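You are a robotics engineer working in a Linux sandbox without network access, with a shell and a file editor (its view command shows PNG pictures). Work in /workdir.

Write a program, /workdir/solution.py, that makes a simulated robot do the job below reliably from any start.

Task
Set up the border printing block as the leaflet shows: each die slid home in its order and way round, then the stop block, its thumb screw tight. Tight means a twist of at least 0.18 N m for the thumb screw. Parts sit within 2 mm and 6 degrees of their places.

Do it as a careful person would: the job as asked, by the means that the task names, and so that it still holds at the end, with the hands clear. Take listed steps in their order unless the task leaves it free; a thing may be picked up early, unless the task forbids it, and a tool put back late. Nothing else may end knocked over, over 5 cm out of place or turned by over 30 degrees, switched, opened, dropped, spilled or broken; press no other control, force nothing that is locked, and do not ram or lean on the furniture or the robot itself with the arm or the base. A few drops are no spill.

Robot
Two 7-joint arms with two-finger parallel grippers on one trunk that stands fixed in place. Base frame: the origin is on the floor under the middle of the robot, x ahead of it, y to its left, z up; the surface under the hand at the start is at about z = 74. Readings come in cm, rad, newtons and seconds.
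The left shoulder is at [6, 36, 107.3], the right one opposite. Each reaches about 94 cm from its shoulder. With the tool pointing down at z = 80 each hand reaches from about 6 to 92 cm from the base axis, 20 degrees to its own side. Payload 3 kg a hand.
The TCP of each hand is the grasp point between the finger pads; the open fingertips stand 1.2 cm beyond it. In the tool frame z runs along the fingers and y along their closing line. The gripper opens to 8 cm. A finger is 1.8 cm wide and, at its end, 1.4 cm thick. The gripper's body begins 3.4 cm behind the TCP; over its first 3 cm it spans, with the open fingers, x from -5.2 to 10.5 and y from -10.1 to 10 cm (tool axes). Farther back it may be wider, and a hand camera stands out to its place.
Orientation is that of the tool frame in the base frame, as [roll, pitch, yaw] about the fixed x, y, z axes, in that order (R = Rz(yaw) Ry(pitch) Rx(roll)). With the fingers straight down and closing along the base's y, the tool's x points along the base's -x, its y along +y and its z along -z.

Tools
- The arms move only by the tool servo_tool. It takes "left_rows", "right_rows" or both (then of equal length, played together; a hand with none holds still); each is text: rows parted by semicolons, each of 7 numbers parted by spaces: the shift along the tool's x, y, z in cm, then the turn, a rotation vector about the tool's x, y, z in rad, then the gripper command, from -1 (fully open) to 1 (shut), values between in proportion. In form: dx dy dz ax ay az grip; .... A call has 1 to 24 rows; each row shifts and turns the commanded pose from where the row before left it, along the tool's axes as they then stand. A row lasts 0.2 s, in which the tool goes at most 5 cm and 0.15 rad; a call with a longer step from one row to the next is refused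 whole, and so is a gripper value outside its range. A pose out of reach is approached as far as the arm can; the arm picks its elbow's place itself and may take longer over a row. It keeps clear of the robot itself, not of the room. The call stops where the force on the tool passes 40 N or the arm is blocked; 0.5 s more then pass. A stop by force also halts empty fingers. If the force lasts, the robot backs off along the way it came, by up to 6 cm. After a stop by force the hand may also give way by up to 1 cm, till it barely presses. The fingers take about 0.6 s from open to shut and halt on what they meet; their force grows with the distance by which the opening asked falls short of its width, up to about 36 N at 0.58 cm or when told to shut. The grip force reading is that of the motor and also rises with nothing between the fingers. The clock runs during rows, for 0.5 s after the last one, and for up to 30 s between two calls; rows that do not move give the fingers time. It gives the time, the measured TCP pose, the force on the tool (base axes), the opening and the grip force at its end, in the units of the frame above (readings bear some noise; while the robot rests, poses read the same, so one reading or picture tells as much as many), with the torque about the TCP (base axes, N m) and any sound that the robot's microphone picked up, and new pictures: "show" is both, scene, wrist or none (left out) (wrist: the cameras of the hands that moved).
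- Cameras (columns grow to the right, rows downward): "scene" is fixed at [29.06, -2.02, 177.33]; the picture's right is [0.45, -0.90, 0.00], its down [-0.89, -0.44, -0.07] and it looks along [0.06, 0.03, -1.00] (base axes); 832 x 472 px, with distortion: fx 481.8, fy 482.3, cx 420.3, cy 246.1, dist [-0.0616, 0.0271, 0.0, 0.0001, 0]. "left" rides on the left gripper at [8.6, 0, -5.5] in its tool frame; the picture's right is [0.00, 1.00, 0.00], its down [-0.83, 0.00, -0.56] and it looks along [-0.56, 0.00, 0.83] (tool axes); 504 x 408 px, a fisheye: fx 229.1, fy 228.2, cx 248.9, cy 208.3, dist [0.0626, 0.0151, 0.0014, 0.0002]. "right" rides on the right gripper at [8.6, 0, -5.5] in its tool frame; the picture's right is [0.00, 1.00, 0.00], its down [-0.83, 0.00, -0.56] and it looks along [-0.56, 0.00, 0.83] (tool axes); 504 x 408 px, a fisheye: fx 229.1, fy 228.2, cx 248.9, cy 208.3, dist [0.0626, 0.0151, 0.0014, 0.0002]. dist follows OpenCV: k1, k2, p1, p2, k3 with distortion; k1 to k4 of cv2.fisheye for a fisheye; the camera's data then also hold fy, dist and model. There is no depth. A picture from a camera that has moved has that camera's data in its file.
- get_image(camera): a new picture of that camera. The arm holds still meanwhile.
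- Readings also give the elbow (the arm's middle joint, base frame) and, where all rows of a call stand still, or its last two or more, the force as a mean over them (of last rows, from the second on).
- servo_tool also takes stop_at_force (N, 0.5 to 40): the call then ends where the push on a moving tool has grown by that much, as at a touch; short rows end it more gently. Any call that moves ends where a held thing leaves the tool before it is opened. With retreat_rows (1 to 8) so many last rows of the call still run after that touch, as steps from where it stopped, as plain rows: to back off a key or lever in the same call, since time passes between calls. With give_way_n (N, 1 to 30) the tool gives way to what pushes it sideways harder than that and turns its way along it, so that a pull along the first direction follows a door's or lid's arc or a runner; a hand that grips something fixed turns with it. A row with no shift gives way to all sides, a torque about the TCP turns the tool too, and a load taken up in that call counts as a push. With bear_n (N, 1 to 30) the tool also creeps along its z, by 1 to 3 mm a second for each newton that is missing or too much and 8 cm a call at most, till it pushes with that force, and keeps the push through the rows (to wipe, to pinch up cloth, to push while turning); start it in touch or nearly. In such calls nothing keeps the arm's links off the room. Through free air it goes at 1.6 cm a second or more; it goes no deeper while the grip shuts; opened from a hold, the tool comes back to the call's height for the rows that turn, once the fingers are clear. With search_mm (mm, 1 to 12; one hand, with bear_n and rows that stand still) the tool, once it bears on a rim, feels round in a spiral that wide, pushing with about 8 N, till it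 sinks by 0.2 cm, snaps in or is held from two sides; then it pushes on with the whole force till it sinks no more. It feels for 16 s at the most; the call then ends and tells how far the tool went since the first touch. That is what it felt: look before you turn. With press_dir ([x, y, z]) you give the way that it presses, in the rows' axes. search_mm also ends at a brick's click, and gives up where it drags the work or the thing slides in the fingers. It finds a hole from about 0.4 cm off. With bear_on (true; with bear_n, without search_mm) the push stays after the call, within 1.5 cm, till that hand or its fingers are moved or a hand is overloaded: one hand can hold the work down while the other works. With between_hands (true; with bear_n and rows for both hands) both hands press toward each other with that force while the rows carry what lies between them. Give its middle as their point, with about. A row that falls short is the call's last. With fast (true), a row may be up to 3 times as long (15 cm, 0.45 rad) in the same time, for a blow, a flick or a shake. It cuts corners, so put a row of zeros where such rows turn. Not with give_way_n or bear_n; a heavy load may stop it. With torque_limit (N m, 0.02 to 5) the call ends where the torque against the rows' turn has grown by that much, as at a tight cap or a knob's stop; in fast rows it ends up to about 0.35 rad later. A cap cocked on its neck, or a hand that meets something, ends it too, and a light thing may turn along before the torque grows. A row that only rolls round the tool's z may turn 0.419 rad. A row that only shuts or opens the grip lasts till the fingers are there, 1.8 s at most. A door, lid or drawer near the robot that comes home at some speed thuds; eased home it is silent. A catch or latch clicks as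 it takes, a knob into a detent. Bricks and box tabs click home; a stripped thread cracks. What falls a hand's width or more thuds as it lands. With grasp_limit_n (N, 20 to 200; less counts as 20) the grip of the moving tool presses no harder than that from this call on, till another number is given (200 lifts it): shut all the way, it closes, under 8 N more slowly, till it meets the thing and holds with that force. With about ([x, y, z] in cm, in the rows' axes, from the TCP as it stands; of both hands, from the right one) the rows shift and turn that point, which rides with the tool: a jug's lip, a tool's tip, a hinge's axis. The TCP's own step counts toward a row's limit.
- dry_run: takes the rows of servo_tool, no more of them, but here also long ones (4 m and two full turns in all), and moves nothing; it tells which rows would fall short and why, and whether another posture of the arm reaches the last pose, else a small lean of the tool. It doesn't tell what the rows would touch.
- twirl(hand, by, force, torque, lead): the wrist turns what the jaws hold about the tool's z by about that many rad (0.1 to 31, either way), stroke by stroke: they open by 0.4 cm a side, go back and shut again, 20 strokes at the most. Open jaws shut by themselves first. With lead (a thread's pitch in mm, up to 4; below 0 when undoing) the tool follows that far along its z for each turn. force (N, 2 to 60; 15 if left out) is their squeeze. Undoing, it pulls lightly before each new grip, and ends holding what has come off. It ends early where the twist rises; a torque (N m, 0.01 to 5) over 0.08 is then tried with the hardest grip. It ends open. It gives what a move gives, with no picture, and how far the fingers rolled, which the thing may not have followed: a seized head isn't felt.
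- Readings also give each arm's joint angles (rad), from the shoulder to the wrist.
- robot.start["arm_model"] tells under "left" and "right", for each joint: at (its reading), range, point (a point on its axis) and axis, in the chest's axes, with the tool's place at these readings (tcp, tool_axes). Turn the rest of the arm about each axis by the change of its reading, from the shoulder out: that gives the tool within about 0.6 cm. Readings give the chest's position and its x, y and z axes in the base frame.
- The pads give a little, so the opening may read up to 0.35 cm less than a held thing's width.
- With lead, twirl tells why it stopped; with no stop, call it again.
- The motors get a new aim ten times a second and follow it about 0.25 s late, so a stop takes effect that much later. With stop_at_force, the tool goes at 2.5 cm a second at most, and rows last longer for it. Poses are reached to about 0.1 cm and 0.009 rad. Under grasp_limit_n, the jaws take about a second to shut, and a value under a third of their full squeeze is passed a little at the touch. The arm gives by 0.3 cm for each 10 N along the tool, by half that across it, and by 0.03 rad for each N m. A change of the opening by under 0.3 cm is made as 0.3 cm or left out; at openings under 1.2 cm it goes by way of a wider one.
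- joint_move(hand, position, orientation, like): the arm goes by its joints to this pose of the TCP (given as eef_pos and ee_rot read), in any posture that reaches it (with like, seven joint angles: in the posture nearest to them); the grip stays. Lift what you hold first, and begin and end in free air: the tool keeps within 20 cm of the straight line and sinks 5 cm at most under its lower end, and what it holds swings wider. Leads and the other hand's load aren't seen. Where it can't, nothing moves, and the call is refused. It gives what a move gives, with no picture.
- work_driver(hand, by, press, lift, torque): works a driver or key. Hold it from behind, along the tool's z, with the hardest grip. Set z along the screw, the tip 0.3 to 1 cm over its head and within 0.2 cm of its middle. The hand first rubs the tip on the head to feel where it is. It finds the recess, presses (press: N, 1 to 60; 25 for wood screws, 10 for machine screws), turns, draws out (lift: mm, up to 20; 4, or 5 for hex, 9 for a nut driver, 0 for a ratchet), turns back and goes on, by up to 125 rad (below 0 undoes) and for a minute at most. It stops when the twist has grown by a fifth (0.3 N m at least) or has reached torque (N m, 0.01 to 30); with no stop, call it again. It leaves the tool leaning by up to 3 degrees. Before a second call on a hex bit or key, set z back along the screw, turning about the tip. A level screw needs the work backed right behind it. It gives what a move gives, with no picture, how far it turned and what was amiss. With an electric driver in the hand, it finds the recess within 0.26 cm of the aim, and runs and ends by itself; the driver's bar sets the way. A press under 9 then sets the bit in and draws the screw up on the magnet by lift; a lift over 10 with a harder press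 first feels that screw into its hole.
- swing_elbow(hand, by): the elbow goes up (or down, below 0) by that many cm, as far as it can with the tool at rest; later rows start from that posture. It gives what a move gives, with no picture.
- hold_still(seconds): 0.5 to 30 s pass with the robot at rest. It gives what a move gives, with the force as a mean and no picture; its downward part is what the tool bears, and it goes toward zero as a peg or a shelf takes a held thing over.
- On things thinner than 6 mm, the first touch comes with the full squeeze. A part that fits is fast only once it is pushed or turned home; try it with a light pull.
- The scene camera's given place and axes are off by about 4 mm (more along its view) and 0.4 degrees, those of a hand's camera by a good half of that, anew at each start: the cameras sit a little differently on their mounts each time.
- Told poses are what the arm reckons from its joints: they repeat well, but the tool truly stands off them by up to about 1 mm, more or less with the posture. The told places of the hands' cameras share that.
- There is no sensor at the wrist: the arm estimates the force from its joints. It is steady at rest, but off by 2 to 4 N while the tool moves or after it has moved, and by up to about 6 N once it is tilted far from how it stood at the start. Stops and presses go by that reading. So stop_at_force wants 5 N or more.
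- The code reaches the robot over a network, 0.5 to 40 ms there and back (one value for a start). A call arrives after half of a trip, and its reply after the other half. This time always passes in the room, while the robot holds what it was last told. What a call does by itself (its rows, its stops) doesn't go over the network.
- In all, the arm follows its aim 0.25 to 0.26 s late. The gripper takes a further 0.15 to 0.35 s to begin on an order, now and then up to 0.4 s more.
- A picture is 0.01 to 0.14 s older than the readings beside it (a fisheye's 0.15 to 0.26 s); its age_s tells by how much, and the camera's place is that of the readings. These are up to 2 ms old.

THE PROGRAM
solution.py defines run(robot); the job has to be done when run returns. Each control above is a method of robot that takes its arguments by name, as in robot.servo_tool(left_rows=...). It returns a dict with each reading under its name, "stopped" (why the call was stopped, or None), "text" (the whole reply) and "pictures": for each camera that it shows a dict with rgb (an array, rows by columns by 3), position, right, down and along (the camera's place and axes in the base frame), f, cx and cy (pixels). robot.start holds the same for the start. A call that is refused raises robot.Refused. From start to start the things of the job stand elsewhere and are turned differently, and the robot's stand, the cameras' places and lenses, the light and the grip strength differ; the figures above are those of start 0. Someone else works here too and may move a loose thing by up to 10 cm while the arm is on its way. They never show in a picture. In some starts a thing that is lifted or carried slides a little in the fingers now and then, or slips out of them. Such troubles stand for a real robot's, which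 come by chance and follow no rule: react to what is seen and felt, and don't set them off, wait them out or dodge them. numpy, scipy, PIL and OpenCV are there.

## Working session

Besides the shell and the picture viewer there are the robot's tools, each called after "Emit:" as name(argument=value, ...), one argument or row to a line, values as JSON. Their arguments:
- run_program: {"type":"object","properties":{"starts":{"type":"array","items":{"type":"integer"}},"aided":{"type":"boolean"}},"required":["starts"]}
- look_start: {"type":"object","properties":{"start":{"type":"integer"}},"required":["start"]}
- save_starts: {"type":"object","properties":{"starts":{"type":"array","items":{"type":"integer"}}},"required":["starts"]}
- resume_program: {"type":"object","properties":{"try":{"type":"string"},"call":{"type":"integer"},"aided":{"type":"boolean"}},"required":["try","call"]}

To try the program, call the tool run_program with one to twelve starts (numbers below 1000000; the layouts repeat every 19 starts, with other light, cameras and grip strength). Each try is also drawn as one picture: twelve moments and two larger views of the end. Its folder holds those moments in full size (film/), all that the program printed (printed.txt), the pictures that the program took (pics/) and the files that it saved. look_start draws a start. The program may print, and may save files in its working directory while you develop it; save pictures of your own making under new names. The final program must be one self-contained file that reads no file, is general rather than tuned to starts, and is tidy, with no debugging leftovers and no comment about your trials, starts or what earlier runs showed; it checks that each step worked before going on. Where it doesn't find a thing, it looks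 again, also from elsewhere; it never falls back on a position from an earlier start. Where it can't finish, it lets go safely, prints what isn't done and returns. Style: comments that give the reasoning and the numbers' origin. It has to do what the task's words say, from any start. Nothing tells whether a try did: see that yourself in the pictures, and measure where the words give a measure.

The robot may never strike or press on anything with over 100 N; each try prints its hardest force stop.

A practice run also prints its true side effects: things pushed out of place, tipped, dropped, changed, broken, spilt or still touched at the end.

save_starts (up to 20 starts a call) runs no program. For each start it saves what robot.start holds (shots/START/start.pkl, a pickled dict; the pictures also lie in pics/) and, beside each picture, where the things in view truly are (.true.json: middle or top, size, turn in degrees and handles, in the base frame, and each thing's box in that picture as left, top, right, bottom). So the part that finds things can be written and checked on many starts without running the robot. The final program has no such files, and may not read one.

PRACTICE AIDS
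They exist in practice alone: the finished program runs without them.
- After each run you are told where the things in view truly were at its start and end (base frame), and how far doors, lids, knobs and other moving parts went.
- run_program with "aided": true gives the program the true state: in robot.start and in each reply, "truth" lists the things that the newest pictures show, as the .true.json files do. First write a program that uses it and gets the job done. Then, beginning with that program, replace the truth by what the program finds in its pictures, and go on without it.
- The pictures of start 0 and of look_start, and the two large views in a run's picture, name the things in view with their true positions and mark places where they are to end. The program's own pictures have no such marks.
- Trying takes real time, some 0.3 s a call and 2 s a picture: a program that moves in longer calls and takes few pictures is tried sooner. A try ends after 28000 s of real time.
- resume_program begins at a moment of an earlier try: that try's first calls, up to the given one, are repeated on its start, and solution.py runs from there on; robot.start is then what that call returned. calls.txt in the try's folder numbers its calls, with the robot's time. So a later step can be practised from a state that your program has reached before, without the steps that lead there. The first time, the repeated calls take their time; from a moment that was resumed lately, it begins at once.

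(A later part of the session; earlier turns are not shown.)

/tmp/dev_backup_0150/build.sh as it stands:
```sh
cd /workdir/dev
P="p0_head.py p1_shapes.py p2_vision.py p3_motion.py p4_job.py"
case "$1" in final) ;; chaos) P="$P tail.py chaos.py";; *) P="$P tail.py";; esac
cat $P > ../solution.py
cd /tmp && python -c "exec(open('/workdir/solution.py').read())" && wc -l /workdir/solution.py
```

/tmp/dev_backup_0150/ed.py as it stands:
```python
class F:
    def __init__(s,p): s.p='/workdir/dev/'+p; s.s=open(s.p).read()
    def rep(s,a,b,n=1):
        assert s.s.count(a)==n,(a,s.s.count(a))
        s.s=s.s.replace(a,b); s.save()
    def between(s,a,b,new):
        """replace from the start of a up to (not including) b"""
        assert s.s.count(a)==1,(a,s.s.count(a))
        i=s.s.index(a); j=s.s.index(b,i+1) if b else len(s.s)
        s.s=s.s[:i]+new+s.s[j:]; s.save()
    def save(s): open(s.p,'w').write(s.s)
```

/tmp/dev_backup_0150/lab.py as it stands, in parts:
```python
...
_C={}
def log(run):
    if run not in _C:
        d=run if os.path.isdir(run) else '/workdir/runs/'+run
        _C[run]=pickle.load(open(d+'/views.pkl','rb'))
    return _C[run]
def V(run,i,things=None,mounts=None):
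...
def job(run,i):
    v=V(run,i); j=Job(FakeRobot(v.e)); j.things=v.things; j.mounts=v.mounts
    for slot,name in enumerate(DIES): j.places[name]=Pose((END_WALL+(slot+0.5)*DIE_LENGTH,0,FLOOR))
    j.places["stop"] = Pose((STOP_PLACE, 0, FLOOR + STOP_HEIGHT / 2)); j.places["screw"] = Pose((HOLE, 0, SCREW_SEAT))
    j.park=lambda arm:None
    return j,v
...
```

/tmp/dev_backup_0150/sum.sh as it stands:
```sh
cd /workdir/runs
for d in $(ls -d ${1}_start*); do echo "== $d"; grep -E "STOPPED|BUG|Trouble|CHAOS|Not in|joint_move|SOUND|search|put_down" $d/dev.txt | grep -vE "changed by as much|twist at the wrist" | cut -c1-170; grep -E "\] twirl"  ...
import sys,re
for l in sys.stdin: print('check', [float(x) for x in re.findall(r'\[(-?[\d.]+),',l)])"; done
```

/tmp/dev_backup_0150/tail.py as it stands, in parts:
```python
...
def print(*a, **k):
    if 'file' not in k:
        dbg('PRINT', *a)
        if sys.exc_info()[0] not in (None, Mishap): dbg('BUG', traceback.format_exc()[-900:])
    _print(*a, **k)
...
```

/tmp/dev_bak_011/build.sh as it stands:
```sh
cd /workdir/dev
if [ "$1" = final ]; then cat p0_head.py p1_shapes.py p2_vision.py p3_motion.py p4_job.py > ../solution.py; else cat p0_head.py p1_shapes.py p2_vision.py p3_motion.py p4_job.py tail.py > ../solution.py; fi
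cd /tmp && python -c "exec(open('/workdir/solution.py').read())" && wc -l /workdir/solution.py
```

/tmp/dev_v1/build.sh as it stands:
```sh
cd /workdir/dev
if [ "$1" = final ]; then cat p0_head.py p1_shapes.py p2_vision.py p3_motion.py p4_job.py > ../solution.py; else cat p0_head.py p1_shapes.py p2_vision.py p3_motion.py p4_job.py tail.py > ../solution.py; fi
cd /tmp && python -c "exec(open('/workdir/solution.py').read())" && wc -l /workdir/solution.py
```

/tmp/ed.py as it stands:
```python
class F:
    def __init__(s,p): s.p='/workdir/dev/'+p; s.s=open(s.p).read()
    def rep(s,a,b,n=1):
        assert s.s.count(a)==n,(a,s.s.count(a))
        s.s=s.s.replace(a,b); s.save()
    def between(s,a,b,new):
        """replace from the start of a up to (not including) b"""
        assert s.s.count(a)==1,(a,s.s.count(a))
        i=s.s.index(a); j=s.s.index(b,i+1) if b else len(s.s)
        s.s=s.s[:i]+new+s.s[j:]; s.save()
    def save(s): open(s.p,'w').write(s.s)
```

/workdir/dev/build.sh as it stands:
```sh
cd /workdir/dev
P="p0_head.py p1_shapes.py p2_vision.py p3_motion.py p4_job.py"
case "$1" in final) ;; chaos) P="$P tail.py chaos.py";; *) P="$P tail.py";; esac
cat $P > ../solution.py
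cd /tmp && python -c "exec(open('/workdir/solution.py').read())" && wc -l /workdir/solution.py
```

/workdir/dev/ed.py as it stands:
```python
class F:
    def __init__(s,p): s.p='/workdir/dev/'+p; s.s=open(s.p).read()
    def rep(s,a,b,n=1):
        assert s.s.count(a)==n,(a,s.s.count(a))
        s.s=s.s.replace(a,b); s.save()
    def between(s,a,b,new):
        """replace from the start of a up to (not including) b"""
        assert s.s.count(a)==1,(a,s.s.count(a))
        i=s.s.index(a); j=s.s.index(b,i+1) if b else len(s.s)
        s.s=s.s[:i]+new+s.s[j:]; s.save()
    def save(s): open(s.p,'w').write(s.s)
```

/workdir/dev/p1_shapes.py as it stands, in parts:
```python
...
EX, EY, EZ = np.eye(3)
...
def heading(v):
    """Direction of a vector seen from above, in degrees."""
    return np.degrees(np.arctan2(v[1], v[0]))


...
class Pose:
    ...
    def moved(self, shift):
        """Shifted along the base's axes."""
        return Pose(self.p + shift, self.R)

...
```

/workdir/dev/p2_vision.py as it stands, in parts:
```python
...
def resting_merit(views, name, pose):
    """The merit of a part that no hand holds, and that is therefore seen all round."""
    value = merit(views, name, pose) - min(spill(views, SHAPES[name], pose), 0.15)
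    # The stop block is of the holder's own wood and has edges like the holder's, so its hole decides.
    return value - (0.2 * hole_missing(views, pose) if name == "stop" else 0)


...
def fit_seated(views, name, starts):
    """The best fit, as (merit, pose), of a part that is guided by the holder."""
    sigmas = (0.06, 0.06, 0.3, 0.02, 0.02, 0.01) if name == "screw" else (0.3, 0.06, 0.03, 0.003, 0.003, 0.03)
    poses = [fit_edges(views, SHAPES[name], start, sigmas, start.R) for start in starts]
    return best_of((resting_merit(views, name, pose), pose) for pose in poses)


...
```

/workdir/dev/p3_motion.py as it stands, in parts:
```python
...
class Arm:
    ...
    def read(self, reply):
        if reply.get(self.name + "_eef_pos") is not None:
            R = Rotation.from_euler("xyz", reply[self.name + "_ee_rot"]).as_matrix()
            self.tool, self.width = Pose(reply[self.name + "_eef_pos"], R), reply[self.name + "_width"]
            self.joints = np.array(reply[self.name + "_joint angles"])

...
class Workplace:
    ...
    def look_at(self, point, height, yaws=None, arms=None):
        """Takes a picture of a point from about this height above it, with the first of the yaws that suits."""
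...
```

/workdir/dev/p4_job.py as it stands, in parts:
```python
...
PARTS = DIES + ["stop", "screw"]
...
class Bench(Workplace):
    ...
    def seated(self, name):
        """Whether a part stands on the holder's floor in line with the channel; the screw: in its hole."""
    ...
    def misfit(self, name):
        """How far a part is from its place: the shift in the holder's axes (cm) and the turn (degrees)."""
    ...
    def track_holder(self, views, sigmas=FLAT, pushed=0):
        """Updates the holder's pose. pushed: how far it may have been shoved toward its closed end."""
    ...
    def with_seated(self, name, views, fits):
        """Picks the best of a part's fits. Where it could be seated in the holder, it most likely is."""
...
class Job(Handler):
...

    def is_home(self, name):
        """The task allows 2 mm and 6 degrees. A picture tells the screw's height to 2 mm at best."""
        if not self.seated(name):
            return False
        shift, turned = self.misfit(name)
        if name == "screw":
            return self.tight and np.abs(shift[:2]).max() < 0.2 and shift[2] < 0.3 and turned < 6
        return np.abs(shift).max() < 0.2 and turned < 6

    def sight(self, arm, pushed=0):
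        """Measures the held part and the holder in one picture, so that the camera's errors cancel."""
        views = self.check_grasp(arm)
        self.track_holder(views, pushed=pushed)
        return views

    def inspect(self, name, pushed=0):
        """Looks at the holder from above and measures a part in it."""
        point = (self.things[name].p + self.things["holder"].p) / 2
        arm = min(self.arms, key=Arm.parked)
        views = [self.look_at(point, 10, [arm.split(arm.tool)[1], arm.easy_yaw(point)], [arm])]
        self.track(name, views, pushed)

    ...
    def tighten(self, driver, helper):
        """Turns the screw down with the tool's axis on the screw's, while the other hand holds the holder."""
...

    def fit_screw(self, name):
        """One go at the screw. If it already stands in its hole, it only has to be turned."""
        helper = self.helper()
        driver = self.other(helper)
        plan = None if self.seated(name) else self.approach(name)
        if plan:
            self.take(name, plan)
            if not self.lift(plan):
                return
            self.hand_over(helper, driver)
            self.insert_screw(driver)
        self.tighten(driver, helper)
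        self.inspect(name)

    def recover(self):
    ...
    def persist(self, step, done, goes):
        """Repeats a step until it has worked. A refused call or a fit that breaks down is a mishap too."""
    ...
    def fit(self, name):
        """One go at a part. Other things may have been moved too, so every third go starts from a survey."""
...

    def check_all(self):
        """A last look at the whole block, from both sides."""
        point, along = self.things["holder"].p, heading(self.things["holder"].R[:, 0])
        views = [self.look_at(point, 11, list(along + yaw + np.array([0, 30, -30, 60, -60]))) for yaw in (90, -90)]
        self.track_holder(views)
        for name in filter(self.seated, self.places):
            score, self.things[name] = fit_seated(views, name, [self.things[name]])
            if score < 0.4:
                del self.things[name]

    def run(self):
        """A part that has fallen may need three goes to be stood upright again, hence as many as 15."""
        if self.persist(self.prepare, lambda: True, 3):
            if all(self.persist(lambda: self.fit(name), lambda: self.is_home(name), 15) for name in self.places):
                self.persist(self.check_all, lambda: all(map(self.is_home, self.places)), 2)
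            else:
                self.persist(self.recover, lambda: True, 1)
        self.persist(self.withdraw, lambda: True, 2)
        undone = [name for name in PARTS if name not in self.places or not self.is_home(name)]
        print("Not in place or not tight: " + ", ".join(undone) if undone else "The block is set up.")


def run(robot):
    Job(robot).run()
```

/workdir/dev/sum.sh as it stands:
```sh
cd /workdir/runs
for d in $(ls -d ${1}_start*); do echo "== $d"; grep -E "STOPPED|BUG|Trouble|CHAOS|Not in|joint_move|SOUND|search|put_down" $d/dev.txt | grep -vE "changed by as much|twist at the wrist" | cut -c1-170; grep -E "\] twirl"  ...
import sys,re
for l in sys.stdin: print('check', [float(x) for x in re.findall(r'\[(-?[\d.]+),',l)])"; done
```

```bash
cd /workdir/dev; python - <<'E'
exec(open('/workdir/dev/ed.py').read())
f=F('p4_job.py')
f.between('    def is_home(self, name):','    def sight(','''    def is_home(self, name):
        """The task allows 2 mm and 6 degrees. The screw can't be too low, as the stop block bears it."""
        if not self.seated(name):
            return False
        shift, turned = self.misfit(name)
        if name == "screw":
            return self.tight and max(*np.abs(shift[:2]), shift[2]) < 0.2 and turned < 6
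        return np.abs(shift).max() < 0.2 and turned < 6

''')
f.rep('''    def inspect(self, name, pushed=0):
        """Looks at the holder from above and measures a part in it."""''','''    def inspect(self, name, pushed):
        """Looks at the holder from above and measures a part that has been slid along it."""''')
f.between('    def check_all(self):','    def run(self):','')
f.rep('''    def fit_screw(self, name):''','''    def check_all(self):
        """Measures every part from both sides of the block; from there the screw's height shows to 1 mm."""
        point, along = self.things["holder"].p, heading(self.things["holder"].R[:, 0])
        views = [self.look_at(point, 11, list(along + yaw + np.array([0, 30, -30, 60, -60]))) for yaw in (90, -90)]
        self.track_holder(views)
        self.things.update({name: self.things["holder"] @ place for name, place in self.places.items()})
        for name in self.places:
            self.things[name] = self.with_seated(name, views, [(-1, self.things[name])])
            if resting_merit(views, name, self.things[name]) < 0.4:     # it is not there
                del self.things[name]

    def fit_screw(self, name):''')
f.rep('''        self.tighten(driver, helper)
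        self.inspect(name)
''','''        self.tighten(driver, helper)
        self.check_all()
''')
f.between('    def run(self):','def run(robot):','''    def undone(self):
        return [name for name in PARTS if name not in self.places or not self.is_home(name)]

    def run(self):
        """A part that has fallen may need three goes to be stood upright again, hence as many as 15."""
        if self.persist(self.prepare, lambda: True, 3):
            if not all(self.persist(lambda: self.fit(name), lambda: self.is_home(name), 15) for name in self.places):
                self.persist(self.recover, lambda: True, 1)
            elif self.undone():     # a second look, before a part that was home is given up
                self.persist(self.check_all, lambda: True, 1)
        self.persist(self.withdraw, lambda: True, 2)
        print("Not in place or not tight: " + ", ".join(self.undone()) if self.undone() else "The block is set up.")


''')
E
cat > t16.py <<'E'
"""check_all on logged end views"""
import sys,time
exec(open('/workdir/dev/lab.py').read())
for d in sorted(glob.glob('/workdir/runs/02[4-9]_start*'))[int(sys.argv[1])::2]:
    try: L=log(d)
    except Exception: continue
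    n=len(L)
    if 'Not in' in open(d+'/dev.txt').read(): continue
    j,_=job(d,n-2); vs=[V(d,i,j.things) for i in (n-2,n-1)]; it=iter(vs)
    j.look_at=lambda *a:next(it); j.tight=True; t=time.time()
    j.check_all()
    print(d[-11:],j.undone(),'max',max(np.abs(j.misfit(m)[0]).max() for m in PARTS[:6] if m in j.things).round(2),'screw',j.misfit('screw')[0].round(2) if 'screw' in j.things else None,'merits',[round(float(resting_merit(vs,m,j.things[m])),2) for m in PARTS[4:] if m in j.things],'%.0fs'%(time.time()-t),flush=True)
    _C.clear()
E
(python t16.py 0 & python t16.py 1; wait)
```

```text
024_start52 ['stop'] max 0.26 screw [ 0.05  0.   -0.04] merits [1.0, 0.67, 0.9] 7s
024_start57 ['stop'] max 0.21 screw [ 0.05  0.04 -0.06] merits [1.11, 0.77, 0.96] 8s
024_start58 [] max 0.1 screw [ 0.03 -0.    0.  ] merits [1.11, 0.94, 1.0] 8s
025_start61 [] max 0.1 screw [ 0.09  0.   -0.08] merits [1.03, 0.8, 0.88] 8s
025_start64 [] max 0.08 screw [ 0.06  0.   -0.05] merits [1.13, 0.74, 0.92] 8s
025_start63 [] max 0.16 screw [ 0.05  0.   -0.02] merits [1.08, 0.82, 1.01] 8s
026_start60 [] max 0.08 screw [ 0.03  0.01 -0.01] merits [1.11, 0.82, 0.9] 7s
025_start65 [] max 0.08 screw [ 0.05 -0.   -0.03] merits [1.09, 0.84, 0.9] 7s
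026_start66 [] max 0.07 screw [ 0.04  0.   -0.03] merits [0.98, 0.71, 0.86] 8s
026_start62 [] max 0.11 screw [ 0.04 -0.01 -0.05] merits [0.99, 0.72, 0.77] 7s
026_start68 [] max 0.13 screw [ 0.05  0.   -0.06] merits [1.12, 0.78, 0.97] 8s
026_start67 [] max 0.07 screw [ 0.05  0.   -0.02] merits [1.13, 0.84, 0.96] 7s
026_start70 [] max 0.07 screw [0.04 0.01 0.01] merits [1.09, 0.83, 0.93] 7s
026_start69 ['stop'] max 0.23 screw [ 0.06  0.01 -0.07] merits [1.17, 0.78, 0.97] 7s
027_start67 [] max 0.07 screw [ 0.07 -0.01 -0.04] merits [1.07, 0.72, 0.88] 7s
026_start71 [] max 0.06 screw [ 0.03 -0.   -0.05] merits [1.03, 0.8, 0.87] 8s
027_start73 [] max 0.11 screw [ 0.03  0.02 -0.06] merits [1.09, 0.83, 0.91] 7s
027_start72 [] max 0.12 screw [ 0.06  0.01 -0.06] merits [1.09, 0.72, 0.84] 8s
027_start75 [] max 0.08 screw [ 0.07  0.02 -0.02] merits [1.08, 0.73, 0.9] 7s
027_start74 [] max 0.16 screw [ 0.05  0.01 -0.06] merits [1.13, 0.94, 1.04] 7s
029_start82 [] max 0.12 screw [ 0.07  0.02 -0.07] merits [1.05, 0.83, 0.98] 7s
027_start76 [] max 0.16 screw [ 0.05  0.01 -0.06] merits [1.0, 0.74, 0.84] 7s
```

```bash
cd /workdir/dev; python - <<'E'
exec(open('/workdir/dev/ed.py').read())
f=F('p4_job.py')
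f.rep('''        for name in self.places:
            self.things[name] = self.with_seated(name, views, [(-1, self.things[name])])
            if resting_merit(views, name, self.things[name]) < 0.4:     # it is not there
                del self.things[name]
''','''        for name in self.places:
            heights = np.arange(0, 1.3, 0.2) if name == "screw" else [0]
            score, self.things[name] = fit_seated(views, name, [self.things[name].moved(z * EZ) for z in heights])
            if score < 0.4:     # it is not there
                del self.things[name]
''')
E
(python t16.py 0 & python t16.py 1; wait) | cut -c1-100
```

```text
024_start57 [] max 0.07 screw [ 0.05  0.04 -0.06] merits [1.1, 0.76, 0.96] 2s
024_start52 [] max 0.06 screw [ 0.05  0.   -0.04] merits [0.99, 0.67, 0.9] 2s
024_start58 [] max 0.08 screw [ 0.03 -0.   -0.01] merits [1.1, 0.89, 1.0] 1s
025_start61 [] max 0.09 screw [ 0.09  0.   -0.08] merits [1.03, 0.8, 0.88] 2s
025_start63 [] max 0.16 screw [ 0.05  0.   -0.02] merits [1.07, 0.8, 1.01] 1s
025_start64 [] max 0.06 screw [ 0.06  0.   -0.05] merits [1.13, 0.74, 0.92] 1s
025_start65 [] max 0.07 screw [ 0.05 -0.   -0.03] merits [1.08, 0.84, 0.9] 1s
026_start60 [] max 0.06 screw [ 0.03  0.01 -0.02] merits [1.1, 0.82, 0.9] 1s
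026_start62 [] max 0.04 screw [ 0.04 -0.01 -0.05] merits [0.99, 0.71, 0.77] 1s
026_start66 [] max 0.07 screw [ 0.04  0.   -0.03] merits [0.98, 0.71, 0.85] 1s
026_start68 [] max 0.1 screw [ 0.05  0.   -0.06] merits [1.12, 0.77, 0.97] 1s
026_start67 [] max 0.07 screw [ 0.05  0.   -0.02] merits [1.13, 0.84, 0.96] 1s
026_start70 [] max 0.07 screw [0.04 0.01 0.01] merits [1.09, 0.83, 0.93] 2s
026_start69 [] max 0.11 screw [ 0.06  0.01 -0.07] merits [1.15, 0.78, 0.97] 2s
027_start67 [] max 0.07 screw [ 0.06 -0.01 -0.03] merits [1.07, 0.75, 0.88] 1s
026_start71 [] max 0.05 screw [ 0.03 -0.   -0.05] merits [1.02, 0.79, 0.87] 1s
027_start73 [] max 0.09 screw [ 0.03  0.02 -0.05] merits [1.08, 0.8, 0.91] 1s
027_start72 [] max 0.11 screw [ 0.06  0.01 -0.06] merits [1.09, 0.72, 0.84] 1s
027_start75 [] max 0.08 screw [ 0.07  0.02 -0.02] merits [1.08, 0.73, 0.9] 1s
027_start74 [] max 0.16 screw [ 0.05  0.01 -0.06] merits [1.13, 0.94, 1.04] 1s
029_start82 [] max 0.05 screw [ 0.07  0.02 -0.07] merits [1.04, 0.79, 0.98] 1s
027_start76 [] max 0.14 screw [ 0.04  0.02 -0.05] merits [1.0, 0.74, 0.84] 2s
```

```bash
cd /workdir; sh dev/build.sh chaos; awk 'length > 115 {print FILENAME":"FNR": "length}' dev/p[0-4]_*.py
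```

```text
2171 /workdir/solution.py
dev/p4_job.py:835: 117
dev/p4_job.py:840: 116
```

Emit:
run_program(
  starts=[83,84,85,86,87,88,89,90],
  aided=true,
)

```text
start 83: the program ran to its end; ended at 988 s after 454 calls; force stops 0; side effects: none; picture: runs/030_start83/film.png
truly, at the start (base frame, cm): lotus die middle [46.9, -34.4, 76.2], turned -70.0 degrees; fish die middle [71.2, 11.1, 76.2], turned 24.0 degrees; elephant die middle [57.3, -24.2, 76.2], turned -124.0 degrees; leaf die middle [68.8, 0.0, 76.2], turned 115.0 degrees; sun die middle [70.2, -7.0, 76.2], turned -68.0 degrees; stop block middle [49.0, -15.3, 75.5], turned 111.0 degrees; thumb screw middle [50.2, -1.7, 76.1], turned -1.0 degrees; die holder middle [59.5, -4.0, 76.0], turned -90.0 degrees; grey project board middle [56.5, -4.0, 74.4], turned -90.0 degrees; screw rest middle [49.5, 24.0, 75.7], turned -90.0 degrees; printing block leaflet middle [89.4, -8.7, 87.3], turned -87.0 degrees
truly, at the end (base frame, cm): lotus die middle [59.4, 5.9, 77.6], turned -89.0 degrees; fish die middle [59.5, 2.7, 77.6], turned -89.0 degrees; elephant die middle [59.5, -0.5, 77.6], turned -89.0 degrees; leaf die middle [59.5, -3.7, 77.6], turned -89.0 degrees; sun die middle [59.6, -6.9, 77.6], turned -89.0 degrees; stop block middle [59.6, -11.4, 76.9], turned -90.0 degrees; thumb screw middle [59.6, -12.9, 77.1], turned 85.0 degrees; screw rest middle [49.5, 24.0, 75.7], turned -90.0 degrees
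The leaflet shows: lotus, fish, elephant, leaf, sun
Trouble: the leaf slipped out
Trouble: the stop slipped out
The block is set up.
clock 988.1 calls 454 views 86

start 84: the program ran to its end; ended at 1087 s after 491 calls; force stops 0; side effects: none; picture: runs/030_start84/film.png
truly, at the start (base frame, cm): lotus die middle [62.2, -32.5, 76.2], turned 149.0 degrees; fish die middle [51.7, -3.9, 76.2], turned 39.0 degrees; elephant die middle [56.0, -34.6, 76.2], turned -58.0 degrees; leaf die middle [74.8, 25.6, 76.2], turned 115.0 degrees; sun die middle [77.8, -7.6, 76.2], turned 148.0 degrees; stop block middle [46.9, -18.4, 75.5], turned -22.0 degrees; thumb screw middle [71.1, 2.1, 76.1], turned 116.0 degrees; grey project board middle [61.5, -4.0, 74.4], turned -90.0 degrees; die holder middle [64.5, -4.0, 76.0], turned -90.0 degrees
truly, at the end (base frame, cm): lotus die middle [64.6, 6.8, 77.6], turned -90.0 degrees; fish die middle [64.6, 3.6, 77.6], turned -90.0 degrees; elephant die middle [64.7, 0.4, 77.6], turned -90.0 degrees; leaf die middle [64.6, -2.8, 77.6], turned -90.0 degrees; sun die middle [64.6, -6.0, 77.6], turned 90.0 degrees; stop block middle [64.6, -10.6, 76.9], turned -91.0 degrees; thumb screw middle [64.5, -12.0, 77.1], turned 61.0 degrees; screw rest middle [54.5, 24.0, 75.7], turned -90.0 degrees
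The leaflet shows: lotus, fish, elephant, leaf, sun
Trouble: the lotus slipped out
Trouble: the elephant slipped out
Trouble: the leaf slipped out
The block is set up.
clock 1087.0 calls 491 views 92

start 85: the program ran to its end; ended at 1603 s after 568 calls; force stops 0; side effects: none; picture: runs/030_start85/film.png
truly, at the start (base frame, cm): lotus die middle [38.2, -12.5, 76.2], turned 168.0 degrees; fish die middle [31.0, 13.4, 76.2], turned 125.0 degrees; elephant die middle [47.7, -18.4, 76.2], turned 6.0 degrees; leaf die middle [30.1, -7.7, 76.2], turned -19.0 degrees; sun die middle [52.2, 26.4, 76.2], turned -111.0 degrees; stop block middle [62.4, 3.5, 75.5], turned 85.0 degrees; thumb screw middle [60.4, 20.3, 76.1], turned -40.0 degrees; die holder middle [49.5, 1.0, 76.0], turned -90.0 degrees; grey project board middle [46.5, 1.0, 74.4], turned -90.0 degrees; printing block leaflet middle [79.9, -2.3, 87.3], turned -87.0 degrees; screw rest middle [39.5, 29.0, 75.7], turned -90.0 degrees
truly, at the end (base frame, cm): lotus die middle [49.6, 11.0, 77.6], turned -90.0 degrees; fish die middle [49.6, 7.8, 77.6], turned -91.0 degrees; elephant die middle [49.5, 4.6, 77.6], turned -91.0 degrees; leaf die middle [49.5, 1.4, 77.6], turned -91.0 degrees; sun die middle [49.5, -1.8, 77.6], turned -91.0 degrees; stop block middle [49.5, -6.4, 76.9], turned -91.0 degrees; thumb screw middle [49.5, -7.8, 77.1], turned 57.0 degrees; screw rest middle [39.6, 29.0, 75.7], turned -90.0 degrees
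The leaflet shows: lotus, fish, elephant, leaf, sun
Trouble: the leaf slipped out
Trouble: the stop slipped out
The block is set up.
clock 1603.0 calls 568 views 105

start 86: the program ran to its end; ended at 1062 s after 469 calls; force stops 0; side effects: none; picture: runs/030_start86/film.png
truly, at the start (base frame, cm): lotus die middle [43.0, -22.9, 76.2], turned 176.0 degrees; fish die middle [25.5, 19.0, 76.2], turned 81.0 degrees; elephant die middle [42.0, -15.8, 76.2], turned -142.0 degrees; leaf die middle [57.5, 24.4, 76.2], turned 180.0 degrees; sun die middle [58.7, 4.0, 76.1], turned -105.0 degrees; stop block middle [28.4, 2.1, 75.5], turned 179.0 degrees; thumb screw middle [51.2, 10.2, 76.1], turned -84.0 degrees; die holder middle [44.5, 6.0, 76.0], turned -90.0 degrees; screw rest middle [34.5, 34.0, 75.7], turned -90.0 degrees; grey project board middle [41.5, 6.0, 74.4], turned -90.0 degrees; printing block leaflet middle [75.7, 3.1, 87.3], turned -92.0 degrees
truly, at the end (base frame, cm): lotus die middle [44.8, 16.4, 77.6], turned -90.0 degrees; fish die middle [44.8, 13.2, 77.6], turned -91.0 degrees; elephant die middle [44.7, 10.0, 77.6], turned -91.0 degrees; leaf die middle [44.7, 6.8, 77.6], turned -91.0 degrees; sun die middle [44.6, 3.6, 77.6], turned 89.0 degrees; stop block middle [44.6, -0.9, 76.9], turned -91.0 degrees; thumb screw middle [44.6, -2.4, 77.1], turned 82.0 degrees; screw rest middle [34.6, 34.0, 75.7], turned -90.0 degrees
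The leaflet shows: lotus, fish, elephant, leaf, sun
The block is set up.
clock 1062.1 calls 469 views 84

start 87: the program ran to its end; ended at 968 s after 419 calls; force stops 0; side effects: none; picture: runs/030_start87/film.png
truly, at the start (base frame, cm): lotus die middle [58.6, -35.7, 76.2], turned -161.0 degrees; fish die middle [76.8, -12.1, 76.2], turned 45.0 degrees; elephant die middle [52.6, -29.4, 76.2], turned -36.0 degrees; leaf die middle [61.1, 3.5, 76.2], turned 46.0 degrees; sun die middle [54.5, -4.5, 76.2], turned -99.0 degrees; stop block middle [75.1, -36.3, 75.5], turned 139.0 degrees; thumb screw middle [46.4, -9.6, 76.1], turned 124.0 degrees; screw rest middle [54.5, 14.0, 75.7], turned -90.0 degrees; grey project board middle [61.5, -14.0, 74.4], turned -90.0 degrees; die holder middle [64.5, -14.0, 76.0], turned -90.0 degrees
truly, at the end (base frame, cm): lotus die middle [64.6, -4.3, 77.6], turned -90.0 degrees; fish die middle [64.6, -7.5, 77.6], turned -90.0 degrees; elephant die middle [64.6, -10.7, 77.6], turned -90.0 degrees; leaf die middle [64.6, -13.9, 77.6], turned -90.0 degrees; sun die middle [64.6, -17.1, 77.6], turned -90.0 degrees; stop block middle [64.6, -21.7, 76.9], turned -90.0 degrees; thumb screw middle [64.7, -23.1, 77.1], turned 86.0 degrees
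The leaflet shows: lotus, fish, elephant, leaf, sun
The block is set up.
clock 968.2 calls 419 views 83

start 88: the program ran to its end; ended at 1205 s after 494 calls; force stops 0; side effects: none; picture: runs/030_start88/film.png
truly, at the start (base frame, cm): lotus die middle [41.0, -29.7, 76.2], turned 66.0 degrees; fish die middle [35.6, -1.7, 76.2], turned -90.0 degrees; elephant die middle [46.1, -36.1, 76.2], turned 92.0 degrees; leaf die middle [46.5, -8.8, 76.2], turned 130.0 degrees; sun die middle [64.9, -10.2, 76.2], turned 105.0 degrees; stop block middle [45.0, -17.9, 75.5], turned 38.0 degrees; thumb screw middle [67.7, 13.3, 76.1], turned 53.0 degrees; screw rest middle [44.5, 19.0, 75.7], turned -90.0 degrees; die holder middle [54.5, -9.0, 76.0], turned -90.0 degrees; grey project board middle [51.5, -9.0, 74.4], turned -90.0 degrees; printing block leaflet middle [82.2, -12.2, 87.3], turned -87.0 degrees
truly, at the end (base frame, cm): lotus die middle [54.4, 1.7, 77.6], turned -90.0 degrees; fish die middle [54.4, -1.5, 77.6], turned -90.0 degrees; elephant die middle [54.3, -4.7, 77.6], turned -90.0 degrees; leaf die middle [54.3, -7.9, 77.6], turned -90.0 degrees; sun die middle [54.3, -11.1, 77.6], turned 90.0 degrees; stop block middle [54.3, -15.6, 76.9], turned -90.0 degrees; thumb screw middle [54.3, -17.1, 77.1], turned 62.0 degrees; screw rest middle [44.5, 19.0, 75.7], turned -90.0 degrees
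The leaflet shows: lotus, fish, elephant, leaf, sun
Trouble: the lotus slipped out
Trouble: the leaf slipped out
Trouble: the stop slipped out
The block is set up.
clock 1204.8 calls 494 views 93

start 89: the program ran to its end; ended at 3374 s after 1379 calls; force stops 0; side effects: bb screw on the floor; picture: runs/030_start89/film.png
truly, at the start (base frame, cm): lotus die middle [53.8, -20.1, 76.2], turned 175.0 degrees; fish die middle [71.5, 6.1, 76.2], turned 63.0 degrees; elephant die middle [56.4, -14.4, 76.2], turned -16.0 degrees; leaf die middle [52.0, -4.9, 76.2], turned 162.0 degrees; sun die middle [52.3, 6.3, 76.2], turned -132.0 degrees; stop block middle [58.3, -29.0, 75.3], turned 8.0 degrees; thumb screw middle [41.8, 14.3, 75.6], turned -151.0 degrees; screw rest middle [54.5, 34.0, 75.7], turned -90.0 degrees; die holder middle [64.5, 6.0, 76.0], turned -90.0 degrees; grey project board middle [61.5, 6.0, 74.4], turned -90.0 degrees; printing block leaflet middle [95.0, -0.3, 87.3], turned -99.0 degrees
truly, at the end (base frame, cm): lotus die middle [64.5, 16.5, 77.6], turned -89.0 degrees; fish die middle [64.5, 13.3, 77.6], turned -89.0 degrees; elephant die middle [64.5, 10.1, 77.6], turned -89.0 degrees; leaf die middle [64.6, 6.9, 77.6], turned -89.0 degrees; sun die middle [64.6, 3.7, 77.6], turned -89.0 degrees; stop block middle [64.6, -0.8, 76.9], turned -89.0 degrees; screw rest middle [54.5, 34.0, 75.7], turned -90.0 degrees
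The leaflet shows: lotus, fish, elephant, leaf, sun
Trouble: the screw slipped out
Trouble: the screw slipped out
Trouble: the screw slipped out
Trouble: no hand gets at the screw
Trouble: no hand gets at the screw
Trouble: no hand gets at the screw
Trouble: no hand gets at the screw
Trouble: no hand gets at the screw
Trouble: no hand gets at the screw
Trouble: no hand gets at the screw
Trouble: no hand gets at the screw
Trouble: no hand gets at the screw
Trouble: no hand gets at the screw
Trouble: no hand gets at the screw
Not in place or not tight: screw
clock 3374.2 calls 1379 views 427

start 90: the program ran to its end; ended at 1295 s after 586 calls; force stops 0; side effects: none; picture: runs/030_start90/film.png
truly, at the start (base frame, cm): lotus die middle [47.5, -37.4, 76.2], turned 140.0 degrees; fish die middle [60.9, 23.1, 76.2], turned -94.0 degrees; elephant die middle [53.9, -36.7, 76.2], turned -13.0 degrees; leaf die middle [42.7, 3.8, 76.2], turned 54.0 degrees; sun die middle [71.6, -1.5, 76.2], turned -117.0 degrees; stop block middle [45.3, -11.2, 75.5], turned -167.0 degrees; thumb screw middle [42.0, -3.4, 76.1], turned 14.0 degrees; die holder middle [59.5, -9.0, 76.0], turned -90.0 degrees; grey project board middle [56.5, -9.0, 74.4], turned -90.0 degrees; screw rest middle [49.5, 19.0, 75.7], turned -90.0 degrees; printing block leaflet middle [88.7, -12.7, 87.3], turned -86.0 degrees
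truly, at the end (base frame, cm): lotus die middle [59.7, 1.2, 77.6], turned -89.0 degrees; fish die middle [59.7, -2.0, 77.6], turned -89.0 degrees; elephant die middle [59.8, -5.2, 77.6], turned -89.0 degrees; leaf die middle [59.8, -8.4, 77.6], turned -89.0 degrees; sun die middle [59.8, -11.6, 77.6], turned 91.0 degrees; stop block middle [59.9, -16.1, 76.9], turned -89.0 degrees; thumb screw middle [59.9, -17.6, 77.1], turned 86.0 degrees
The leaflet shows: lotus, fish, elephant, leaf, sun
Trouble: the elephant slipped out
Trouble: the leaf slipped out
Trouble: the sun slipped out
Trouble: the stop slipped out
The block is set up.
clock 1295.1 calls 586 views 119
```

```bash
cd /workdir; grep -E "screw|CHAOS|SOUND|put_down|hand_over" runs/030_start89/dev.txt | head -48 | cut -c1-165; grep -c . runs/030_start89/dev.txt; sh dev/sum.sh 030 | grep -E "==|BUG|search|CHAOS screw|joint_move" | cut -c1-120 | head -30
```

```text
[45 75] spot v0 screw [41.81, 14.2, 75.59] [115.2, -0.0, 180.0] ERR [0.01, -0.1, -0.01] yaw -151.0 tilt 180 0.97 (7.1s)
[291 518] put_down  (0.2s)
[330 575] plan screw left direct True cost 0.4 open 2.9 tool [41.81, 14.2, 76.79] [115.2, -0.0, 180.0] (0.1s)
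[334 579] track v71 True screw [41.69, 14.33, 75.58] [115.2, 0.0, 180.0] ERR [-0.11, 0.03, -0.02] yaw -151.0 tilt 180 1.03 (0.5s)
[335 579] plan screw left direct True cost 0.0 open 2.9 tool [41.69, 14.33, 76.78] [115.2, 0.0, 180.0] (0.0s)
[338 583] track v72 True screw [41.69, 14.31, 75.58] [115.2, 0.0, -180.0] ERR [-0.11, 0.01, -0.02] yaw -151.0 tilt 180 0.92 (0.8s)
[339 583] plan screw left direct True cost 0.0 open 2.9 tool [41.69, 14.31, 76.78] [115.2, 0.0, -180.0] (0.0s)
[342 591] grip screw 0.44 at [41.66, 14.28, 76.78] (0.0s)
[347 599] CHAOS screw [51.61, 7.34, 86.91] [105.5, 68.0, -165.6]
[348 600] PRINT Trouble: the screw slipped out
[350 601] plan screw left direct True cost 0.0 open 2.9 tool [51.6, 7.96, 77.12] [90.0, -21.3, 180.0] (0.0s)
[354 606] spot v73 screw [48.33, 1.96, 75.68] [100.9, 65.0, -0.0] ERR [-0.07, 0.06, -0.02] yaw 175.0 tilt 64 0.81 (0.8s)
[354 606] track v73 False screw [48.33, 1.96, 75.68] [100.9, 65.0, -0.0] ERR [-0.07, 0.06, -0.02] yaw 175.0 tilt 64 0.81 (1.3s)
[355 606] plan screw left direct False cost 6.5 open 5.0 tool [48.18, 2.75, 76.56] [100.9, -25.0, 180.0] (0.2s)
[359 612] track v74 True screw [48.32, 1.92, 75.68] [100.9, 65.0, 2.8] ERR [-0.08, 0.02, -0.02] yaw 175.0 tilt 64 0.80 (0.5s)
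[360 612] plan screw left direct False cost 6.5 open 5.0 tool [48.21, 2.72, 76.55] [97.8, -25.0, 180.0] (0.1s)
[363 616] track v75 True screw [48.31, 1.95, 75.68] [100.9, 65.0, 3.4] ERR [-0.09, 0.05, -0.02] yaw 175.0 tilt 64 0.84 (0.7s)
[364 616] plan screw left direct False cost 6.5 open 5.0 tool [48.21, 2.75, 76.55] [97.1, -25.0, 180.0] (0.1s)
[367 624] grip screw 2.44 at [48.22, 2.73, 76.62] (0.0s)
[369 628] check_grasp v76 [-1.22, -0.01, 0.25] [-156.6, -85.9, -23.5] m 0.82 e 0.28 screw ERR [-0.09, -0.01, 0.11] yaw 172.0 tilt 65 (0.6s)
[373 632] CHAOS screw [49.16, 6.27, 82.89] [49.5, -9.2, -172.9]
[374 633] PRINT Trouble: the screw slipped out
[391 659] spot v77 screw [48.38, 2.97, 75.7] [69.1, 65.0, -0.0] ERR [-0.02, -0.03, -0.0] yaw 148.0 tilt 64 0.74 (8.9s)
[392 659] plan screw left direct False cost 6.9 open 5.0 tool [48.67, 3.73, 76.57] [69.1, -25.0, -180.0] (0.2s)
[396 678] track v85 True screw [48.3, 3.05, 75.68] [69.1, 65.0, -1.4] ERR [-0.1, 0.05, -0.02] yaw 148.0 tilt 64 0.82 (0.6s)
[397 678] plan screw left direct False cost 6.5 open 5.0 tool [48.57, 3.81, 76.55] [70.6, -25.0, -180.0] (0.2s)
[400 683] track v86 True screw [48.34, 3.05, 75.68] [69.1, 65.0, -1.6] ERR [-0.06, 0.05, -0.02] yaw 148.0 tilt 64 0.83 (0.9s)
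[401 683] plan screw left direct False cost 6.5 open 5.0 tool [48.6, 3.81, 76.55] [70.9, -25.0, -180.0] (0.1s)
[404 691] grip screw 2.44 at [48.62, 3.79, 76.5] (0.0s)
[406 695] check_grasp v87 [-1.12, -0.03, 0.41] [158.4, -87.9, 22.0] m 0.91 e 0.34 screw ERR [-0.12, -0.07, -0.07] yaw 148.0 tilt 64 (0.4s)
[413 710] put_down  (0.1s)
[414 710] plan screw left direct True cost 0.0 open 2.9 tool [47.88, 9.37, 76.37] [-166.0, -0.2, -180.0] (0.0s)
[418 715] track v88 True screw [48.56, 10.26, 76.08] [-75.7, 89.1, -89.8] ERR [-0.24, -0.04, -0.02] yaw 103.0 tilt 90 0.71 (0.6s)
[419 715] plan screw left direct True cost 0.0 open 2.9 tool [47.69, 10.04, 76.33] [-165.9, 0.0, 180.0] (0.0s)
[422 719] track v89 True screw [48.54, 10.25, 76.08] [-75.3, 89.1, -89.3] ERR [-0.26, -0.05, -0.02] yaw 103.0 tilt 90 0.84 (1.0s)
[423 719] plan screw left direct True cost 0.0 open 2.9 tool [47.67, 10.03, 76.33] [-165.9, 0.0, -180.0] (0.0s)
[426 727] grip screw 0.41 at [47.7, 9.98, 76.29] (0.0s)
[430 734] PRINT Trouble: the screw slipped out
[431 736] SOUND ['heard: thud, thud']
[435 744] plan screw right direct False cost 6.9 open 5.0 tool [52.86, 5.78, 76.61] [-54.5, -26.3, 180.0] (0.2s)
[439 749] spot v90 screw unknown (12.0s)
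[439 749] track v90 False screw unknown (12.5s)
[454 784] spot v91 screw [63.78, 8.19, 76.24] [2.0, 79.0, -178.4] ERR [-57.12, 22.39, 75.34] yaw -142.0 tilt 64 0.57 (21.5s)
[459 818] track v99 True screw [63.95, 6.24, 79.79] [175.3, 86.8, -5.3] ERR [-56.95, 20.44, 78.89] yaw -142.0 tilt 64 0.58 (5.0s)
[460 818] plan screw right direct False cost 7.5 open 5.6 tool [63.97, 6.24, 80.24] [-89.4, -0.0, 176.9] (0.1s)
[463 825] spot v100 screw [65.88, 18.09, 77.23] [-161.6, -6.2, -123.1] ERR [-55.02, 32.29, 76.33] yaw -142.0 tilt 64 0.66 (4.3s)
[463 825] track v100 False screw [65.88, 18.09, 77.23] [-161.6, -6.2, -123.1] ERR [-55.02, 32.29, 76.33] yaw -142.0 tilt 64 0.66 (10.7s)
[471 853] spot v101 screw unknown (10.0s)
682
== 030_start83
== 030_start84
[417 695] joint_move left [-0.13, -0.78, -0.33, 2.8, -0.26, 1.1, -1.2]
== 030_start85
== 030_start86
[398 638] JOINTS joint_move left [0.106, -0.853, -0.543, 2.786, -0.438, 1.169, -1.051]
[398 638] joint_move left [0.12, -0.85, -0.56, 2.78, -0.45, 1.17, -1.04]
== 030_start87
[30 61] joint_move left [0.27, -0.94, -0.69, 2.77, -0.57, 1.24, -0.93]
== 030_start88
== 030_start89
[347 599] CHAOS screw [51.61, 7.34, 86.91] [105.5, 68.0, -165.6]
[373 632] CHAOS screw [49.16, 6.27, 82.89] [49.5, -9.2, -172.9]
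[454 784] search  (25.8s)
[467 848] joint_move right [0.04, -0.83, -0.49, 2.79, -0.38, 1.15, -1.1]
[502 941] search  (53.3s)
[551 1087] search  (27.3s)
[604 1255] search  (78.6s)
[631 1319] search  (32.6s)
[686 1489] search  (47.7s)
[708 1537] search  (23.1s)
[744 1648] search  (45.7s)
[765 1693] search  (24.5s)
[800 1800] search  (39.3s)
[847 1922] search  (22.4s)
[894 2060] search  (62.7s)
[928 2147] search  (21.8s)
[993 2338] search  (82.2s)
[1012 2373] search  (21.9s)
[1077 2556] search  (41.7s)
```

```bash
cd /workdir; awk -F'[][ ]' '$2>=423 && $2<=436' runs/030_start89/dev.txt | cut -c1-260; sed -n 424,436p runs/030_start89/calls.txt | tr '\n' ';'; echo; echo "--- real screw slips in the logs and where it was found next"; for f in runs/02[0-9]*/dev.txt runs/030*/dev.txt; do grep -q "screw slipped" $f && { echo $f; grep -E -B2 -A7 "screw slipped" $f | grep -E "CHAOS|slipped|(spot|track) v[0-9]+ (True |False )?screw|grip screw" | cut -c1-125 | head -5; }; done 2>/dev/null | head -60
```

```text
[423 719] plan screw left direct True cost 0.0 open 2.9 tool [47.67, 10.03, 76.33] [-165.9, 0.0, -180.0] (0.0s)
[424 722] JOINTS servo_tool left [2.388, -1.04, -1.902, 2.304, -1.346, 0.99, 1.639]
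[426 727] grip screw 0.41 at [47.7, 9.98, 76.29] (0.0s)
[430 734] STOPPED servo_tool stopped in row 17 (left hand): the held thing left the tool; the commanded pose is now the [[-0.8, 0.3, 0.7], 0.0, [0.7, -0.1, 0.3], 5.11]
[430 734] PRINT Trouble: the screw slipped out
[431 736] SOUND ['heard: thud, thud']
[432 739] recover  (0.0s)
[435 744] plan screw right direct False cost 6.9 open 5.0 tool [52.86, 5.78, 76.61] [-54.5, -26.3, 180.0] (0.2s)
424 722.1 s servo_tool;425 726.0 s servo_tool;426 727.1 s servo_tool;427 730.7 s servo_tool;428 730.7 s dry_run;429 730.8 s dry_run;430 734.5 s servo_tool;431 735.7 s servo_tool;432 738.8 s servo_tool;433 739.0 s dry_run;434 743.8 s servo_tool;435 743.8 s dry_run;436 743.8 s dry_run;
--- real screw slips in the logs and where it was found next
runs/020_start57/dev.txt
[331 564] grip screw 0.42 (0.0s)
[334 571] PRINT Trouble: the screw slipped out
[343 585] track v71 True screw [39.62, -0.22, 76.08] [-34.4, 90.0, 171.1] ERR [0.22, -0.62, 0.38] yaw 124.0 tilt 64 0.55 (0.5
[348 592] track v72 True screw [39.44, 0.36, 75.68] [179.4, 65.0, -0.0] ERR [0.04, -0.04, -0.02] yaw 124.0 tilt 64 0.70 (0.7s
runs/020_start58/dev.txt
[339 579] grip screw 0.44 (0.0s)
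[344 587] PRINT Trouble: the screw slipped out
[350 596] spot v72 screw [48.97, 1.18, 75.68] [96.7, 65.0, -0.0] ERR [-0.03, -0.02, -0.02] yaw 46.0 tilt 64 0.88 (0.6s)
[350 596] track v72 False screw [48.97, 1.18, 75.68] [96.7, 65.0, -0.0] ERR [-0.03, -0.02, -0.02] yaw 46.0 tilt 64 0.88 (1.1s
[356 608] track v73 True screw [49.04, 1.18, 75.68] [101.5, 65.0, 0.0] ERR [0.04, -0.02, -0.02] yaw 46.0 tilt 64 0.81 (0.4s)
runs/025_start60/dev.txt
[415 715] CHAOS screw [46.69, -11.06, 84.0] [-90.8, 11.3, 179.2]
[416 716] PRINT Trouble: the screw slipped out
[421 722] spot v91 screw [43.08, -15.97, 75.68] [88.0, 65.0, -0.0] ERR [-0.12, 0.03, -0.02] yaw 46.0 tilt 64 0.87 (0.6s)
[421 722] track v91 False screw [43.08, -15.97, 75.68] [88.0, 65.0, -0.0] ERR [-0.12, 0.03, -0.02] yaw 46.0 tilt 64 0.87 (1.5
runs/025_start61/dev.txt
[478 880] grip screw 0.46 (0.0s)
[484 887] CHAOS screw [38.07, -1.97, 81.97] [66.0, 29.5, 167.6]
[485 888] PRINT Trouble: the screw slipped out
[492 897] track v95 True screw [35.21, -4.33, 76.38] [-85.6, 0.0, -180.0] ERR [0.11, 0.07, -0.02] yaw -113.0 tilt 180 1.01 (3
[496 903] track v96 True screw [35.23, -4.3, 76.37] [-136.0, 0.0, -180.0] ERR [0.13, 0.1, -0.03] yaw -113.0 tilt 180 0.84 (0.
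runs/025_start64/dev.txt
[568 1092] PRINT Trouble: the screw slipped out
[574 1097] spot v122 screw [50.35, -7.82, 76.38] [17.7, -0.0, 180.0] ERR [-0.05, -0.02, -0.02] yaw -99.0 tilt 180 0.88 (1.0s)
[574 1097] track v122 False screw [50.35, -7.82, 76.38] [17.7, -0.0, 180.0] ERR [-0.05, -0.02, -0.02] yaw -99.0 tilt 180 0.88
[624 1164] grip screw 0.48 (0.0s)
[625 1167] PRINT Trouble: the screw slipped out
runs/026_start60/dev.txt
[384 650] CHAOS screw [46.58, -10.21, 84.06] [-91.7, 11.3, -179.7]
[385 652] PRINT Trouble: the screw slipped out
[390 658] spot v80 screw [40.79, -12.49, 75.68] [93.3, 65.0, -0.0] ERR [-0.01, 0.01, -0.02] yaw 86.0 tilt 64 0.91 (0.8s)
[390 658] track v80 False screw [40.79, -12.49, 75.68] [93.3, 65.0, -0.0] ERR [-0.01, 0.01, -0.02] yaw 86.0 tilt 64 0.91 (1.9
[395 664] track v81 True screw [40.82, -12.5, 75.69] [93.3, 65.0, -0.4] ERR [0.02, 0.0, -0.01] yaw 86.0 tilt 64 0.83 (0.6s)
runs/026_start62/dev.txt
[489 835] PRINT Trouble: the screw slipped out
[496 843] track v101 True screw [43.67, 11.0, 76.38] [166.2, 0.0, -180.0] ERR [0.07, -0.0, -0.02] yaw -39.0 tilt 180 0.76 (3.
[500 850] track v102 True screw [43.68, 10.95, 76.38] [166.2, 0.0, 180.0] ERR [0.08, -0.05, -0.02] yaw -39.0 tilt 180 0.78 (1
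[504 858] grip screw 0.44 (0.0s)
[505 861] PRINT Trouble: the screw slipped out
runs/026_start67/dev.txt
[539 1013] grip screw 0.44 (0.0s)
[544 1020] CHAOS screw [50.79, 9.28, 82.39] [15.7, 0.0, 180.0]
[545 1022] PRINT Trouble: the screw slipped out
[552 1031] track v115 True screw [52.17, 9.48, 76.08] [-46.1, 90.0, -73.2] ERR [0.07, -0.02, -0.02] yaw -63.0 tilt 90 0.77 (1
runs/026_start68/dev.txt
[394 695] grip screw 0.41 (0.0s)
[400 703] CHAOS screw [54.26, -3.19, 81.34] [90.0, 45.0, -180.0]
[401 704] PRINT Trouble: the screw slipped out
[410 719] spot v81 screw [51.57, -16.0, 76.08] [-56.4, 90.0, -176.3] ERR [-0.03, -0.0, -0.02] yaw -150.0 tilt 90 0.84 (1.1s)
[410 719] track v81 False screw [51.57, -16.0, 76.08] [-56.4, 90.0, -176.3] ERR [-0.03, -0.0, -0.02] yaw -150.0 tilt 90 0.84 
runs/026_start70/dev.txt
[354 627] grip screw 0.48 (0.0s)
[360 634] CHAOS screw [48.52, 9.3, 85.87] [61.6, 45.9, 158.8]
[361 635] PRINT Trouble: the screw slipped out
[367 641] spot v76 screw [46.56, 2.45, 75.68] [118.7, 65.0, -0.0] ERR [-0.04, -0.05, -0.02] yaw 64.0 tilt 64 0.82 (1.0s)
[367 641] track v76 False screw [46.56, 2.45, 75.68] [118.7, 65.0, -0.0] ERR [-0.04, -0.05, -0.02] yaw 64.0 tilt 64 0.82 (1.6
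runs/026_start71/dev.txt
[383 708] grip screw 0.42 (0.0s)
[389 717] CHAOS screw [49.8, -3.19, 81.34] [90.0, 45.0, -180.0]
```

```bash
cd /workdir; grep -E "PRINT|CHAOS|put_down|shove|grip |False|unknown|twirl|\([0-9]{2,}\.[0-9]s\)" runs/030_start85/dev.txt | grep -v "spot v0\|direct False" | cut -c1-135 | tail -42
```

```text
[125 242] grip fish 2.74 at [49.54, -7.05, 79.03] (0.0s)
[160 302] grip elephant 2.74 at [47.74, -18.39, 77.33] (0.0s)
[173 326] grip elephant 2.74 at [49.57, -7.05, 79.07] (0.0s)
[202 372] grip leaf 2.74 at [30.12, -7.59, 77.24] (0.0s)
[207 379] CHAOS leaf [46.3, -7.03, 82.92] [-78.6, 0.6, -179.7]
[208 380] PRINT Trouble: the leaf slipped out
[215 388] track v48 False leaf [41.22, -7.07, 74.8] [-59.0, -0.0, -0.0] ERR [0.02, 0.03, -0.0] yaw -59.0 tilt 0 1.31 (2.0s)
[228 405] grip leaf 2.74 at [41.2, -7.06, 77.29] (0.0s)
[241 426] grip leaf 2.74 at [49.54, -6.85, 78.92] (0.0s)
[270 474] grip sun 2.74 at [52.19, 26.44, 77.34] (0.0s)
[283 496] grip sun 2.74 at [49.54, -6.58, 78.95] (0.0s)
[306 529] track v65 False stop [56.52, 10.82, 75.55] [85.9, -0.0, -0.0] ERR [0.02, 0.02, 0.05] yaw 86.0 tilt 0 0.77 (1.4s)
[319 547] grip stop 5.69 at [56.39, 10.74, 76.54] (0.0s)
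[328 565] put_down  (0.2s)
[341 581] grip stop 3.71 at [50.88, -17.99, 76.52] (0.0s)
[346 589] CHAOS stop [50.08, -10.77, 82.78] [-129.8, -0.6, -179.4]
[347 590] PRINT Trouble: the stop slipped out
[364 616] spot v72 screw [60.3, 20.06, 76.09] [-36.9, 90.0, -176.4] ERR [-0.0, -0.04, -0.01] yaw -130.0 tilt 90 0.63 (21.6s)
[377 664] grip stop 5.72 at [50.49, -13.69, 76.56] (0.0s)
[386 682] put_down  (0.3s)
[399 698] grip stop 3.71 at [50.87, -18.11, 76.58] (0.0s)
[412 722] grip stop 3.71 at [49.54, -6.96, 78.14] (0.0s)
[437 758] grip screw 0.43 at [60.96, 19.57, 76.41] (0.0s)
[452 783] grip screw 2.45 at [39.53, 0.41, 83.18] (0.0s)
[484 894] twirl 12.497 [49.57, -7.8, 79.17]
[488 952] twirl 12.497 [49.59, -7.77, 79.17]
[491 1008] twirl 12.497 [49.65, -7.7, 79.12]
[494 1073] twirl 9.425 [49.63, -7.92, 79.44]
[499 1142] JOINTS twirl left [2.587, -0.85, -2.199, 2.262, -1.21, 0.703, -0.281]
[499 1142] JOINTS twirl right [2.501, -1.061, -1.969, 2.203, -1.333, 0.969, -0.241]
[499 1142] twirl 12.497 [49.48, -7.79, 79.31]
[503 1206] twirl 12.497 [49.4, -7.78, 79.35]
[506 1269] twirl 12.497 [49.46, -7.76, 79.33]
[536 1401] twirl 9.355 [49.47, -7.77, 79.36]
[540 1468] twirl 12.497 [49.5, -7.81, 79.32]
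[543 1500] JOINTS twirl left [2.597, -0.836, -2.211, 2.264, -1.199, 0.693, -0.288]
[543 1500] STOPPED twirl the twist at the wrist rose to the torque asked for [[1.6, 0.1, 1.2], 5.58, [2.2, -0.6, 2.0], 3.89]
[543 1500] twirl 2.74 [49.48, -7.77, 79.23]
[546 1562] JOINTS twirl right [2.499, -1.054, -1.974, 2.208, -1.333, 0.953, -0.248]
[546 1562] twirl 12.497 [49.48, -7.77, 79.3]
[568 1603] PRINT The block is set up.
[568 1603] PRINT clock 1603.0 calls 568 views 105
```

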